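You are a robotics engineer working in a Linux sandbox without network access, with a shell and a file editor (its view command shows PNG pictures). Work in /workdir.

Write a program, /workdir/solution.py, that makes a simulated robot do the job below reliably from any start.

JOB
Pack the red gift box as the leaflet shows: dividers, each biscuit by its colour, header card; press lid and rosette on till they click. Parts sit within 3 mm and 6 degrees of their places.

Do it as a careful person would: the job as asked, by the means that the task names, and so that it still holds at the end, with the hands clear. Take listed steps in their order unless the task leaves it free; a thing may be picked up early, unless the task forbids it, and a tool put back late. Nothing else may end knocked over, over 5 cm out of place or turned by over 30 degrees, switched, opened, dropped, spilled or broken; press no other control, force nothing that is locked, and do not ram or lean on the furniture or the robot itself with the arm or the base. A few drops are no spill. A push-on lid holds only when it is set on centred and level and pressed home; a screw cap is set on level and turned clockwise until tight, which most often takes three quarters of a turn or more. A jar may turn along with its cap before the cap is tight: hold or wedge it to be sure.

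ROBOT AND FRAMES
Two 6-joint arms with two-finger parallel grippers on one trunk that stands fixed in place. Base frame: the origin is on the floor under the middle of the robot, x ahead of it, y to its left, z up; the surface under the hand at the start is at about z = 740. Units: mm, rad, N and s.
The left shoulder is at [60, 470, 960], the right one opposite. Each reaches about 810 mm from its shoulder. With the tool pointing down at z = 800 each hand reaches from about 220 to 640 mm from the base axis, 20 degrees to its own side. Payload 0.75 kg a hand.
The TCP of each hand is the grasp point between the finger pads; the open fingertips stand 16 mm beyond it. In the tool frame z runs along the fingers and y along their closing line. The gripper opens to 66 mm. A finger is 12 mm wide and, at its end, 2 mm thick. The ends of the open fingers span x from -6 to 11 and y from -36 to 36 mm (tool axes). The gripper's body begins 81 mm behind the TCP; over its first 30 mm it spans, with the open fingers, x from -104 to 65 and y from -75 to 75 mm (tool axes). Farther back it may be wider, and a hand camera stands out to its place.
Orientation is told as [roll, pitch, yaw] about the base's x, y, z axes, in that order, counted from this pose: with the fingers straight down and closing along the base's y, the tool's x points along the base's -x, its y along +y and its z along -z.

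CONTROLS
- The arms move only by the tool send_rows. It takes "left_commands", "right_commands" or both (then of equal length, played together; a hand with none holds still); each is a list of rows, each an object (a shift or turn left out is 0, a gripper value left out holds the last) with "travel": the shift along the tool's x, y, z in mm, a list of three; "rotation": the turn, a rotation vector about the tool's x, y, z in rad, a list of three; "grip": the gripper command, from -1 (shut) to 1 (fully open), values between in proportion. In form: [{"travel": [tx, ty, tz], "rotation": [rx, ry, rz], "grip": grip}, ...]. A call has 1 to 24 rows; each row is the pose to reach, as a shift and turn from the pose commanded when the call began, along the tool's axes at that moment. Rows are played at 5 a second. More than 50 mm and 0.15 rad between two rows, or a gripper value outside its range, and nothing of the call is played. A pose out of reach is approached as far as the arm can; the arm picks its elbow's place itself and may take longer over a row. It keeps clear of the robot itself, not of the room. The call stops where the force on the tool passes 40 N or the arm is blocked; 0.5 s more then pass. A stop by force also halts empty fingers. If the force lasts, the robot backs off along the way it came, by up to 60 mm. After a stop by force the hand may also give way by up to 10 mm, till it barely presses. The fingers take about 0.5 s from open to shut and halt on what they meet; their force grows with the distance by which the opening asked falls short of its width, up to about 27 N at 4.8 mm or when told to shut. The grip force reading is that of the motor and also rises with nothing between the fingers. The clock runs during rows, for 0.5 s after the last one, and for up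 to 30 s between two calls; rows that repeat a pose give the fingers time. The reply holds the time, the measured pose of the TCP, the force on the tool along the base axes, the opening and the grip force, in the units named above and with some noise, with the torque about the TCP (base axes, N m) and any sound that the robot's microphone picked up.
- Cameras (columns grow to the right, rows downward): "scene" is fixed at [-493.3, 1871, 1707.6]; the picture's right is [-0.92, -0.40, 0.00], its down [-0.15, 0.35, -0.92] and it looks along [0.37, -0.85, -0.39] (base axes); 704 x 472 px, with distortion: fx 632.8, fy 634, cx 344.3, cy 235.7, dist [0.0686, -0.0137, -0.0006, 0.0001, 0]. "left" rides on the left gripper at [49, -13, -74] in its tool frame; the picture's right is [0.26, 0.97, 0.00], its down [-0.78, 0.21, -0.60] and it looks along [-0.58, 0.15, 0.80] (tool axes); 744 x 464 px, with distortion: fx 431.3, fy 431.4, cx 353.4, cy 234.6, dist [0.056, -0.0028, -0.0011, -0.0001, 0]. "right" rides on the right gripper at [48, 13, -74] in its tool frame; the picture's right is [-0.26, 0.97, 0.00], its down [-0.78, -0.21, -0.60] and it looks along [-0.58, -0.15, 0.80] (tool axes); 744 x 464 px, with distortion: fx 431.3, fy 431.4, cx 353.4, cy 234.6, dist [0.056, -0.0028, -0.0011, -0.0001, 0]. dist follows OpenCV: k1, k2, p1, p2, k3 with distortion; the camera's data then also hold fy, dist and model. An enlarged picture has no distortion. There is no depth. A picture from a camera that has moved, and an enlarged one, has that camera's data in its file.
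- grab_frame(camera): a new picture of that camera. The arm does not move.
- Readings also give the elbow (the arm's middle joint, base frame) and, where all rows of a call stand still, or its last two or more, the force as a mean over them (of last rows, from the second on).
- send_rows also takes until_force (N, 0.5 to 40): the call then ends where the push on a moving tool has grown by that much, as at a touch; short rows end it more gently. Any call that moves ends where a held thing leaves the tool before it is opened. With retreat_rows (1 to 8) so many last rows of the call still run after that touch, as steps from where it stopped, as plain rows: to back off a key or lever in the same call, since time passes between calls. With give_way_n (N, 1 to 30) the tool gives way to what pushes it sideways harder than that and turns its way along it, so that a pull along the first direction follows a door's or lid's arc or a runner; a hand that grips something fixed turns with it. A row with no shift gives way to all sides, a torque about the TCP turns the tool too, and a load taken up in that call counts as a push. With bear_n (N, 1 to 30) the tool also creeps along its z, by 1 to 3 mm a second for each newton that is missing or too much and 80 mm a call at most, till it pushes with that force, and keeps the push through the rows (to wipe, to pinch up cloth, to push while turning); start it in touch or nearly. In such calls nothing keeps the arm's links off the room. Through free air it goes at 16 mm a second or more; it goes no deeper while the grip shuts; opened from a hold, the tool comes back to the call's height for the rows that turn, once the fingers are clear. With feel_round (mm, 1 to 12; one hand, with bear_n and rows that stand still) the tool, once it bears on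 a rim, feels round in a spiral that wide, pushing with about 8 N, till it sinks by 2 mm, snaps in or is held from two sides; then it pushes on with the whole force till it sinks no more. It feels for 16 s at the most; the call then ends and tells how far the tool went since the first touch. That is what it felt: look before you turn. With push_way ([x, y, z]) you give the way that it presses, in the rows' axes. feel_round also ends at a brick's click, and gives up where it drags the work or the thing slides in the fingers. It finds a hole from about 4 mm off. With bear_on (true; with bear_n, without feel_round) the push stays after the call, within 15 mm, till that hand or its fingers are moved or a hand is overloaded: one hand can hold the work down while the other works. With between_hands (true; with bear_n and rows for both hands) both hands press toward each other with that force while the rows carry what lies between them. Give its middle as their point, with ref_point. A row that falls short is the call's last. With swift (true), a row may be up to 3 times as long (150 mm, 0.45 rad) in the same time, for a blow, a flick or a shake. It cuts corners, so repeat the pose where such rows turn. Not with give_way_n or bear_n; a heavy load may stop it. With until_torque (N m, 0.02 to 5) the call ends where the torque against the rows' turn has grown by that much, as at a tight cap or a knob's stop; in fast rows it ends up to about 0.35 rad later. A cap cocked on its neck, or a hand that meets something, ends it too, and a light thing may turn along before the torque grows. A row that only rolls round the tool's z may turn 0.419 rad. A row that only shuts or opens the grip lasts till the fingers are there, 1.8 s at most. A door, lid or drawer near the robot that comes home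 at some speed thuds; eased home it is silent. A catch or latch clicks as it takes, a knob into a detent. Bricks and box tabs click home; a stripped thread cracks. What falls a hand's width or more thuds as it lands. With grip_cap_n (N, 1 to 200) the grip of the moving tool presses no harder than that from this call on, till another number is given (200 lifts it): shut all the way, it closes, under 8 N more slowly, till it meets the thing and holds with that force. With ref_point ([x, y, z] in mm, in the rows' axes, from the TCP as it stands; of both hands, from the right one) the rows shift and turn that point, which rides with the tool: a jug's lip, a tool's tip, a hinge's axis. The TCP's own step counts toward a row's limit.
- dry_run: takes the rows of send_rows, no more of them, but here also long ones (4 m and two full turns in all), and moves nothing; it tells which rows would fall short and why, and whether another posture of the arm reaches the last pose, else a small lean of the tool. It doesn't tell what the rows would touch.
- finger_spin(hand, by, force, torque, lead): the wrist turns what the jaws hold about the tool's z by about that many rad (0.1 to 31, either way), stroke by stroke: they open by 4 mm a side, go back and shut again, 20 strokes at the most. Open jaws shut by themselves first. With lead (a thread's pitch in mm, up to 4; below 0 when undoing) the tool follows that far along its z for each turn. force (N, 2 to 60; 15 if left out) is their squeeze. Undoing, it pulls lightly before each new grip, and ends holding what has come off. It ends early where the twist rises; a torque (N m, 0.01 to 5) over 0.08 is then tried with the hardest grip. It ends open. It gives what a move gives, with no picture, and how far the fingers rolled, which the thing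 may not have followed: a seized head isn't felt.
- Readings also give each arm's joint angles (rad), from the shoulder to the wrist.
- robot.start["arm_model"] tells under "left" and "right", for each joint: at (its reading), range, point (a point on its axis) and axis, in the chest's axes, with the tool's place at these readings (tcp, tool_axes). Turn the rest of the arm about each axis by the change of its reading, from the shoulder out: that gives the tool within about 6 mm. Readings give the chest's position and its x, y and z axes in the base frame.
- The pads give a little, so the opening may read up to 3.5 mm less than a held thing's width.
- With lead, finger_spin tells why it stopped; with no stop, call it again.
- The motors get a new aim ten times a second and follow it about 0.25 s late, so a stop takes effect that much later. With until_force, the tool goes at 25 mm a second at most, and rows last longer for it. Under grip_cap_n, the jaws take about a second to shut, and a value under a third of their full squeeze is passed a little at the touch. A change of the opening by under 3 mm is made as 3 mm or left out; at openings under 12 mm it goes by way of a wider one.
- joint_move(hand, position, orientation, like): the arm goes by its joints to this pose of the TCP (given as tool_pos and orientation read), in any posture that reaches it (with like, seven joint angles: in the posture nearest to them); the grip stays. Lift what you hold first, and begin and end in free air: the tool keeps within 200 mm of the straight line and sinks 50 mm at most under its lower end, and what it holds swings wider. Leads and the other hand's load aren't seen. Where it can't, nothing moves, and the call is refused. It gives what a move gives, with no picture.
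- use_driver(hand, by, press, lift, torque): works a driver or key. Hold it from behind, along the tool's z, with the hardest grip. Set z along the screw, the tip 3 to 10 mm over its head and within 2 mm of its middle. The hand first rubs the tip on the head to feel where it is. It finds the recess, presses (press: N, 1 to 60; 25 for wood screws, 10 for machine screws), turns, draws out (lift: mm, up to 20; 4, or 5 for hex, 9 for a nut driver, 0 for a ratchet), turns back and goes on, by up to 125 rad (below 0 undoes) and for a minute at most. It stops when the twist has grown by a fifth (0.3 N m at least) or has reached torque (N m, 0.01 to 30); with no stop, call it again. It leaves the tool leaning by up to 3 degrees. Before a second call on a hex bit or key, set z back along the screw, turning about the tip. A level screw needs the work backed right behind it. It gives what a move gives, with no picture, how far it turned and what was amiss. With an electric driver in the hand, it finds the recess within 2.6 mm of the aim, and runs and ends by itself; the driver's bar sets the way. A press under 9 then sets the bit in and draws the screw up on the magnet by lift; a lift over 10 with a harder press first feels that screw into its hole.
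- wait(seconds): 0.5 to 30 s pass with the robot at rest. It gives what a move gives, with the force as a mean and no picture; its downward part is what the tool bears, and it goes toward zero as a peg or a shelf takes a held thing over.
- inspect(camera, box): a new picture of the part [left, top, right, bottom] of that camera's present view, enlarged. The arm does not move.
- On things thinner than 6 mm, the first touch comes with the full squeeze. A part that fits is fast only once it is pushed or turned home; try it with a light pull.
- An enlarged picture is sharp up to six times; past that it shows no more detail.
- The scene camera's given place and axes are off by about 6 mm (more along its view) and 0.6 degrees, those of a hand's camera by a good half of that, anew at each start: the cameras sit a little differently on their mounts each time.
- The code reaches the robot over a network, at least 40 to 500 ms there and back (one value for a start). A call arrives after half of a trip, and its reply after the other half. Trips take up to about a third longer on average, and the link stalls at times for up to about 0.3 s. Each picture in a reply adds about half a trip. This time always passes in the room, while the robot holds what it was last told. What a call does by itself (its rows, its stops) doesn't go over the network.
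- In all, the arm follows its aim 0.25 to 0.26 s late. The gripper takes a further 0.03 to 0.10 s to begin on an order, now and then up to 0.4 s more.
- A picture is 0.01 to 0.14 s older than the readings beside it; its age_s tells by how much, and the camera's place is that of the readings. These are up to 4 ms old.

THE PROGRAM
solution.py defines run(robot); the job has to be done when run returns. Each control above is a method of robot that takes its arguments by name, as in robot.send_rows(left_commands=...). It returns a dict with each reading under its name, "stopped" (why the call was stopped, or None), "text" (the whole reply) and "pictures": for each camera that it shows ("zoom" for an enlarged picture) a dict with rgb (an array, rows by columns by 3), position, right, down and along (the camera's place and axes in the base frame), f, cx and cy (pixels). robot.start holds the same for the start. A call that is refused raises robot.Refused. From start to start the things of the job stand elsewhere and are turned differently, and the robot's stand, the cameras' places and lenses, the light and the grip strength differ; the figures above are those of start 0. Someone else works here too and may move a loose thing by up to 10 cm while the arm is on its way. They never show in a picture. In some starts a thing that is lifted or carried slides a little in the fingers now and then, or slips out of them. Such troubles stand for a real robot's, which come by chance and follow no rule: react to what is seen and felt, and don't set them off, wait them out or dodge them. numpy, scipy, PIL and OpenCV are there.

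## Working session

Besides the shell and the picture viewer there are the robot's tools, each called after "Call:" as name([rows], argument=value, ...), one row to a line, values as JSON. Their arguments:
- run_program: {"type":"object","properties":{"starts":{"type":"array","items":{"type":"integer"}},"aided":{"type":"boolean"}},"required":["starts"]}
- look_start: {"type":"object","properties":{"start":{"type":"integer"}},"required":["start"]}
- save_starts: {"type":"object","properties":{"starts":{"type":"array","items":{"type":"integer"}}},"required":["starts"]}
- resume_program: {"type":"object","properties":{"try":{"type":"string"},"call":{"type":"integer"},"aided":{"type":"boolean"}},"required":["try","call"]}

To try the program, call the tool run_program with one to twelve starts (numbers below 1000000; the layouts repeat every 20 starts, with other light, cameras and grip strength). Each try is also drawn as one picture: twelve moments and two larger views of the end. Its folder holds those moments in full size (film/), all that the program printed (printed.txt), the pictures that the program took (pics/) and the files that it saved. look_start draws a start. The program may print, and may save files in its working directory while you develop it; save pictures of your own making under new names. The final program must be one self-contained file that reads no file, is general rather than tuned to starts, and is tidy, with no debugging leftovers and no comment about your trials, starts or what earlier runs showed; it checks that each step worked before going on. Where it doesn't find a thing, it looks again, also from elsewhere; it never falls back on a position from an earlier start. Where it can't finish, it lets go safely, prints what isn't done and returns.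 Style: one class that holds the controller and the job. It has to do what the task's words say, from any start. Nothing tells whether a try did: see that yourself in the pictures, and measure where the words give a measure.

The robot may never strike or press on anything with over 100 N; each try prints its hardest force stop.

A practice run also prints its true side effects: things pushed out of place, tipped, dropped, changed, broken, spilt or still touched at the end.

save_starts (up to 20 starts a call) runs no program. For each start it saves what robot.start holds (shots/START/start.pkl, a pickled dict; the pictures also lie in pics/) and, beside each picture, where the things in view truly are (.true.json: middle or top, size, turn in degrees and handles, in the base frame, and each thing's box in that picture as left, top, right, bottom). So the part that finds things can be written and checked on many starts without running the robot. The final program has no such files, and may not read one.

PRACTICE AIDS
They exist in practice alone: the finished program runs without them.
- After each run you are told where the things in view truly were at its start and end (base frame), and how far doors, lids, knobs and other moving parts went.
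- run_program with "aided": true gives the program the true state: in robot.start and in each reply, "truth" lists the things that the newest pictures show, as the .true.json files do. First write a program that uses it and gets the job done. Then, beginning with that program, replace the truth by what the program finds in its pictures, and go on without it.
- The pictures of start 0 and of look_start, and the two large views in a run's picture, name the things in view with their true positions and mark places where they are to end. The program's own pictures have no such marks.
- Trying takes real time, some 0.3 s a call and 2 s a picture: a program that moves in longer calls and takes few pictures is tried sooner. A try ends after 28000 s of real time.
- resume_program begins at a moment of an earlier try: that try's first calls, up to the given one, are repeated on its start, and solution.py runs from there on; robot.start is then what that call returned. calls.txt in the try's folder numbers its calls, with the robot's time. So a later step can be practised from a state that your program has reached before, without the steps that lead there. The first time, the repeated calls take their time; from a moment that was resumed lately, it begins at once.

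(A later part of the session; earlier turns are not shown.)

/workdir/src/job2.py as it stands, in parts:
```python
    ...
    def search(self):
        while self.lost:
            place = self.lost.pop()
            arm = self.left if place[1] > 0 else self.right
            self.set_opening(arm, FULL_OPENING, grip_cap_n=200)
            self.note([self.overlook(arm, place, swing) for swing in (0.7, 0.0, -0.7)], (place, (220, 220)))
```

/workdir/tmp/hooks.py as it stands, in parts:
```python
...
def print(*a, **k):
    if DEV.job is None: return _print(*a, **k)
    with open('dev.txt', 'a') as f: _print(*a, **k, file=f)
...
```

View /workdir/tmp/b.jpg

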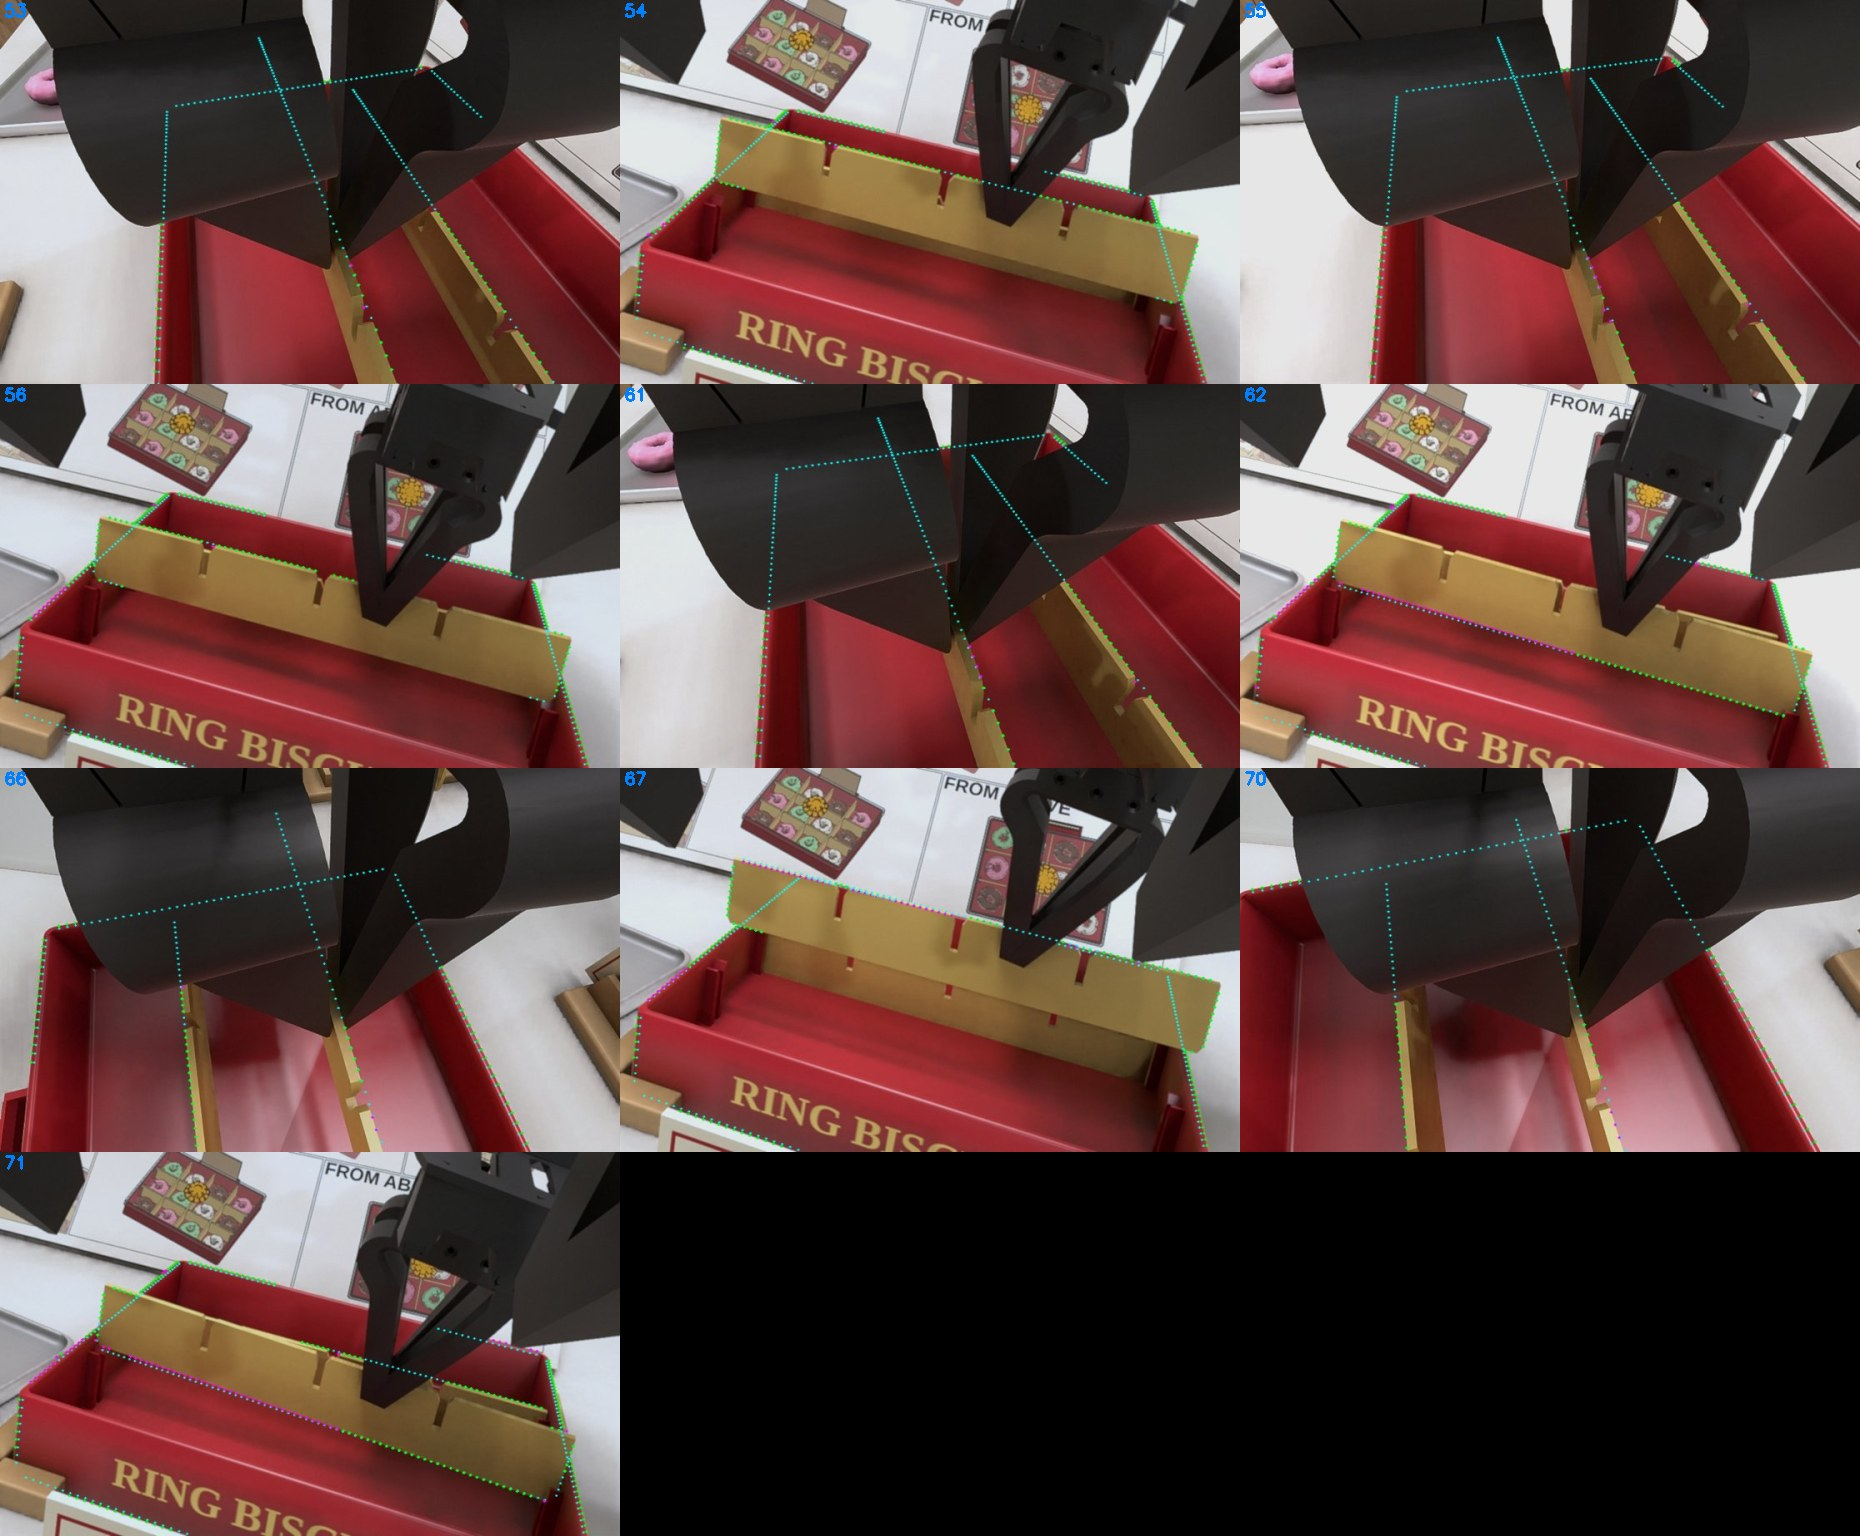

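View /workdir/tmp/a.jpg

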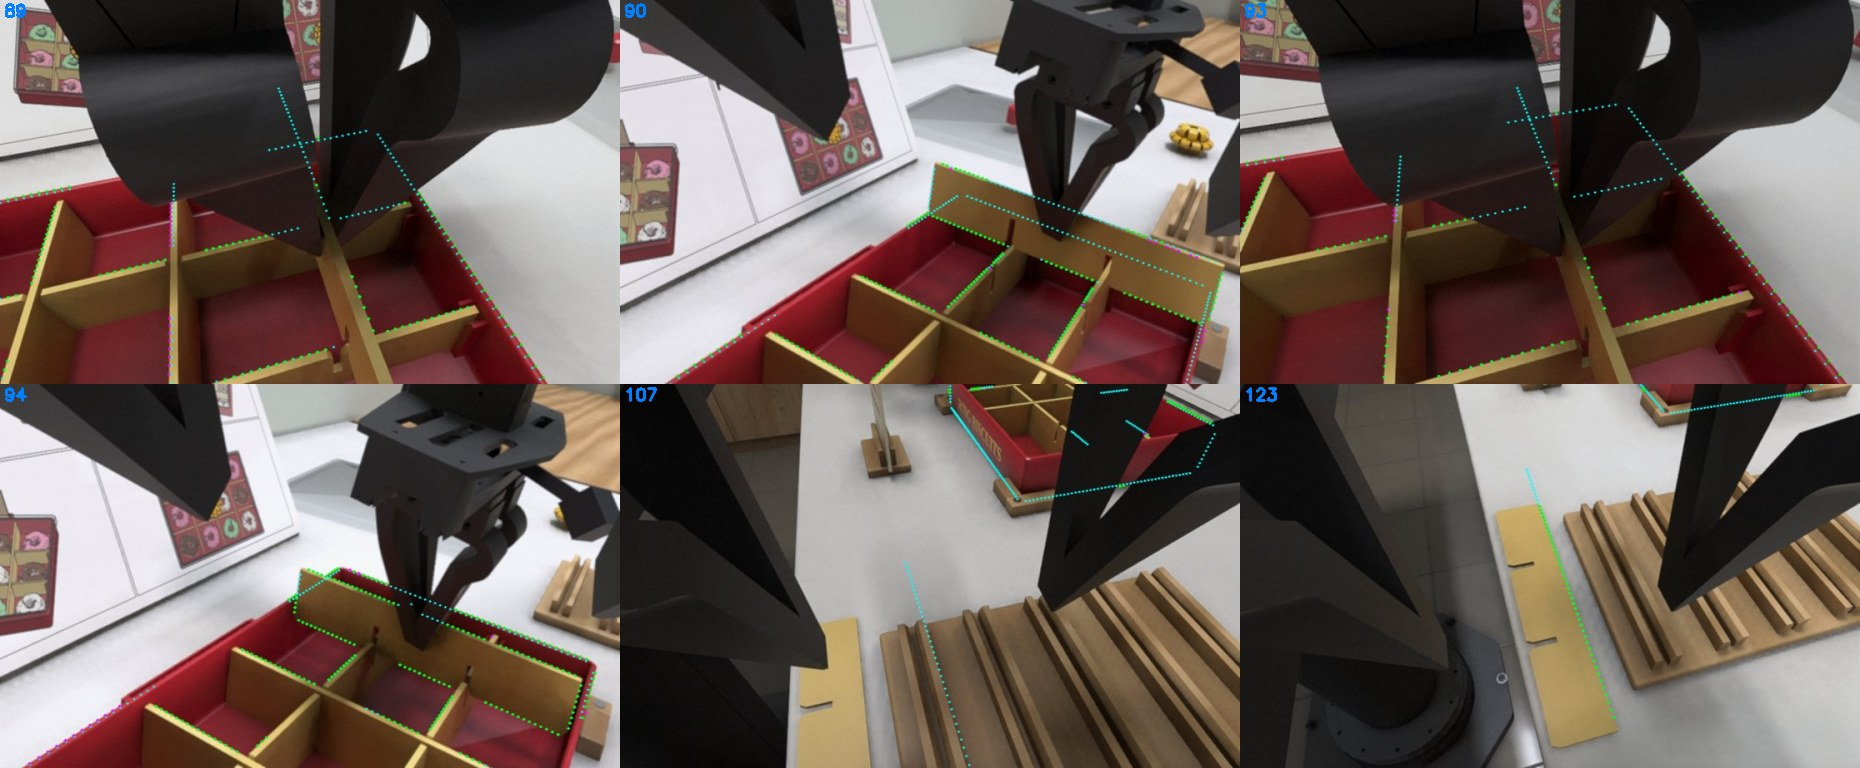

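```bash
cd /workdir && cat > tmp/bis.py <<'E'
import sys,glob,re
for pat in sys.argv[1:]:
  for d in sorted(glob.glob('/workdir/runs/%s*'%pat)):
    L=open(d+'/dev.txt').read().splitlines()
    for i,l in enumerate(L):
        if l.startswith('PICK'): pk=l
        if 'LEFT' in l and l.split()[1] in('brown','pink','green','white'):
            sg=[x for x in L[i-8:i-1] if 'sight' in x][-1]; st=[x for x in L[i-8:i] if 'settle' in x][-1]; sl=[x for x in L[i-9:i-2] if 'slide' in x][-1]
            print(d[-2:],pk.split()[3][0],re.search('tilt (\S+)',pk)[1],re.search('gap (\S+)',sl)[1],'z',re.search(r'in box \[(.*?) \|',sg)[1].split()[2],'yaw',re.search(r'in box \[.*?\|(.*?)\]',sg)[1].split()[2],'hand',re.search(r'in hand \[(.*?) \|',sg)[1],'|',st.split('|')[0].strip()[7:],'|',re.sub(r'\|.*?\]',']',l.strip()[5:]),re.search(r'v\d+ \S+',L[i-1])[0])
E
python tmp/bis.py 029; awk '/mark step7/,/mark step8/' runs/029_start26/dev.txt | grep -v "^   fit\|^box\|settle\|slide" | cut -c1-150 | grep -v "^long" | head -30; grep "^long" runs/029_start26/dev.txt | tail -1 | cut -c200-
```

```text
20 l 0.00 36.2 z 37.4 yaw -45.1 hand 0.9 -0.4 -1.6 | 1 True [0.2 0.0 0.7 | brown True [1.3 -0.7 0.0 ] TRUE [1.6 -1.6 0.0] 2.3 v85 47/60
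20 l 0.15 36.0 z 29.7 yaw -45.0 hand 1.2 -0.3 -1.2 | 1 True [0.3 -0.2 -0.7 | pink True [1.7 -3.1 -0.1 ] TRUE [1.7 -1.9 0.0] 2.5 v89 17/19
26 l 0.30 36.6 z 33.8 yaw -45.4 hand 1.3 -0.5 -0.6 | 1 True [0.2 -0.1 0.0 | brown True [-0.4 0.4 0.1 ] TRUE [-0.8 -0.2 0.0] 0.8 v132 25/50
26 l 0.45 36.0 z 38.2 yaw -44.8 hand 3.4 -0.1 -4.7 | 6 True [-0.5 -0.5 -1.1 | pink True [2.0 -3.1 -0.1 ] TRUE [-0.1 47.4 0.0] 47.4 v136 35/40
26 r 0.15 36.3 z 33.3 yaw 45.1 hand -0.7 0.0 1.6 | 5 True [-0.5 -0.1 0.3 | green True [2.3 1.4 0.2 ] TRUE [2.2 0.7 0.0] 2.3 v143 42/32
26 r 0.00 35.6 z 28.9 yaw 45.1 hand -0.3 -0.1 0.0 | 7 False [-1.5 -1.2 -7.7 | white True [-0.4 2.7 -0.1 ] TRUE [0.9 0.1 0.0] 0.9 v166 26/53
26 r 0.60 36.0 z 32.1 yaw 44.9 hand 2.7 -0.2 -5.7 | 7 True [-1.0 0.6 0.6 | pink True [1.5 2.2 -0.1 ] TRUE [-2.3 1.8 0.0] 2.9 v170 31/31
26 l 0.60 35.6 z 33.8 yaw -45.1 hand 1.3 -0.7 -1.4 | 7 True [-0.8 -0.1 0.3 | green True [3.1 -1.7 0.1 ] TRUE [0.7 -0.6 0.0] 0.9 v174 22/17
26 r 0.30 36.0 z 29.0 yaw 45.0 hand -0.3 0.6 1.9 | 1 True [0.2 0.5 -0.1 | white True [0.3 0.2 0.0 ] TRUE [-0.6 0.6 0.0] 0.9 v181 28/43
26 r 0.15 35.6 z 31.8 yaw 44.9 hand -1.2 0.3 2.2 | 7 False [1.1 0.4 -0.6 | brown True [3.0 1.5 0.2 ] TRUE [4.1 2.4 0.0] 4.8 v188 36/56
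== mark step7 call 461 t 823 view 144 cpu 93
PICK biscuit white right cost 2.2 at [ 236. -107.] offset 0.0 tilt 0.00 call 461 view 144
   sight False v144 0/0 rest 0/0 s0 150000% in box [-297.1 -57.4 12.0 | -0.0 -0.0 -178.8] 
Trouble: the biscuit is not where it was
PICK biscuit white right cost 2.6 at [ 233.  -276.5] offset 0.0 tilt 0.00 call 473 view 148
   sight False v148 11/34 rest 0/0 s1 24% in box [-297.0 -225.8 12.0 | -0.0 -0.0 -179.0] 
Trouble: the biscuit is not where it was
PICK biscuit white right cost 3.2 at [215. -17.] offset 0.0 tilt 0.30 call 485 view 152
   sight False v152 9/14 rest 0/0 s7 74% in box [-319.9 33.6 12.0 | -0.0 -0.0 -179.0] 
Trouble: the biscuit is not where it was
PICK biscuit white right cost 4.8 at [ 206.  -375.5] offset 0.0 tilt 0.45 call 497 view 156
   sight False v156 18/43 rest 0/0 s0 29% in box [-322.5 -325.0 12.0 | -0.0 -0.0 -179.0] 
Trouble: the biscuit is not where it was
PICK biscuit white left cost 0.8 at [413. 334.] offset 0.0 tilt 0.00 call 516 view 162
   sight True v162 68/72 rest 0/0 s0 96% in box [-130.7 387.6 12.0 | -0.2 0.0 -14.0] 
PICK biscuit white right cost 1.7 at [350.32  14.08] offset 0.0 tilt 0.00 call 530 view 163
   sight True v163 64/72 rest 15/22 s9 87% in box [-185.2 68.2 11.1 | -0.2 0.2 90.9] 
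Trouble: the right arm finds no clear way
   sight True v164 53/50 rest 61/124 s8 103% in box [-49.0 -73.5 54.8 | -0.1 -0.6 44.8] in hand [0.4 0.0 -0.5 | 0.2 -0.7 -0.0]
   sight True v165 35/29 rest 38/85 s14 115% in box [-50.5 -73.3 28.9 | -0.5 0.6 45.1] in hand [-0.3 -0.1 0.0 | 0.3 -0.6 0.0]
   sight True v166 26/53 rest 111/217 s6 51% in box [-48.1 -68.9 11.9 | -0.0 0.1 45.0] 
   LEFT white True [-0.4 2.7 -0.1 | -0.1 0.1 -0.0] TRUE [0.9 0.1 0.0] 0.9
== mark step8 call 562 t 1045 view 167 cpu 119
44) green(538 -35 -46) white(535 -80 44) lid(627 -333 -23) roset(378 -445 0) card(371 -57 0) brown(510 110 0) green(479 319 0) pink(460 192 0) white(443 124 0) white(215 -18 0) white(200 -371 0) white(239 -107 0) white(240 38 0) white(220 -443 0) white(268 12 0) white(200 -275 0) card(243 -594 0) white(242 92 0) card(210 -447 -4) card(281 -595 -2)/workdir/tmp/bis.py:9: SyntaxWarning: invalid escape sequence '\S'
  print(d[-2:],pk.split()[3][0],re.search('tilt (\S+)',pk)[1],re.search('gap (\S+)',sl)[1],'z',re.search(r'in box \[(.*?) \|',sg)[1].split()[2],'yaw',re.search(r'in box \[.*?\|(.*?)\]',sg)[1].split()[2],'hand',re.search(r'in hand \[(.*?) \|',sg)[1],'|',st.split('|')[0].strip()[7:],'|',re.sub(r'\|.*?\]',']',l.strip()[5:]),re.search(r'v\d+ \S+',L[i-1])[0])
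/workdir/tmp/bis.py:9: SyntaxWarning: invalid escape sequence '\S'
  print(d[-2:],pk.split()[3][0],re.search('tilt (\S+)',pk)[1],re.search('gap (\S+)',sl)[1],'z',re.search(r'in box \[(.*?) \|',sg)[1].split()[2],'yaw',re.search(r'in box \[.*?\|(.*?)\]',sg)[1].split()[2],'hand',re.search(r'in hand \[(.*?) \|',sg)[1],'|',st.split('|')[0].strip()[7:],'|',re.sub(r'\|.*?\]',']',l.strip()[5:]),re.search(r'v\d+ \S+',L[i-1])[0])
```

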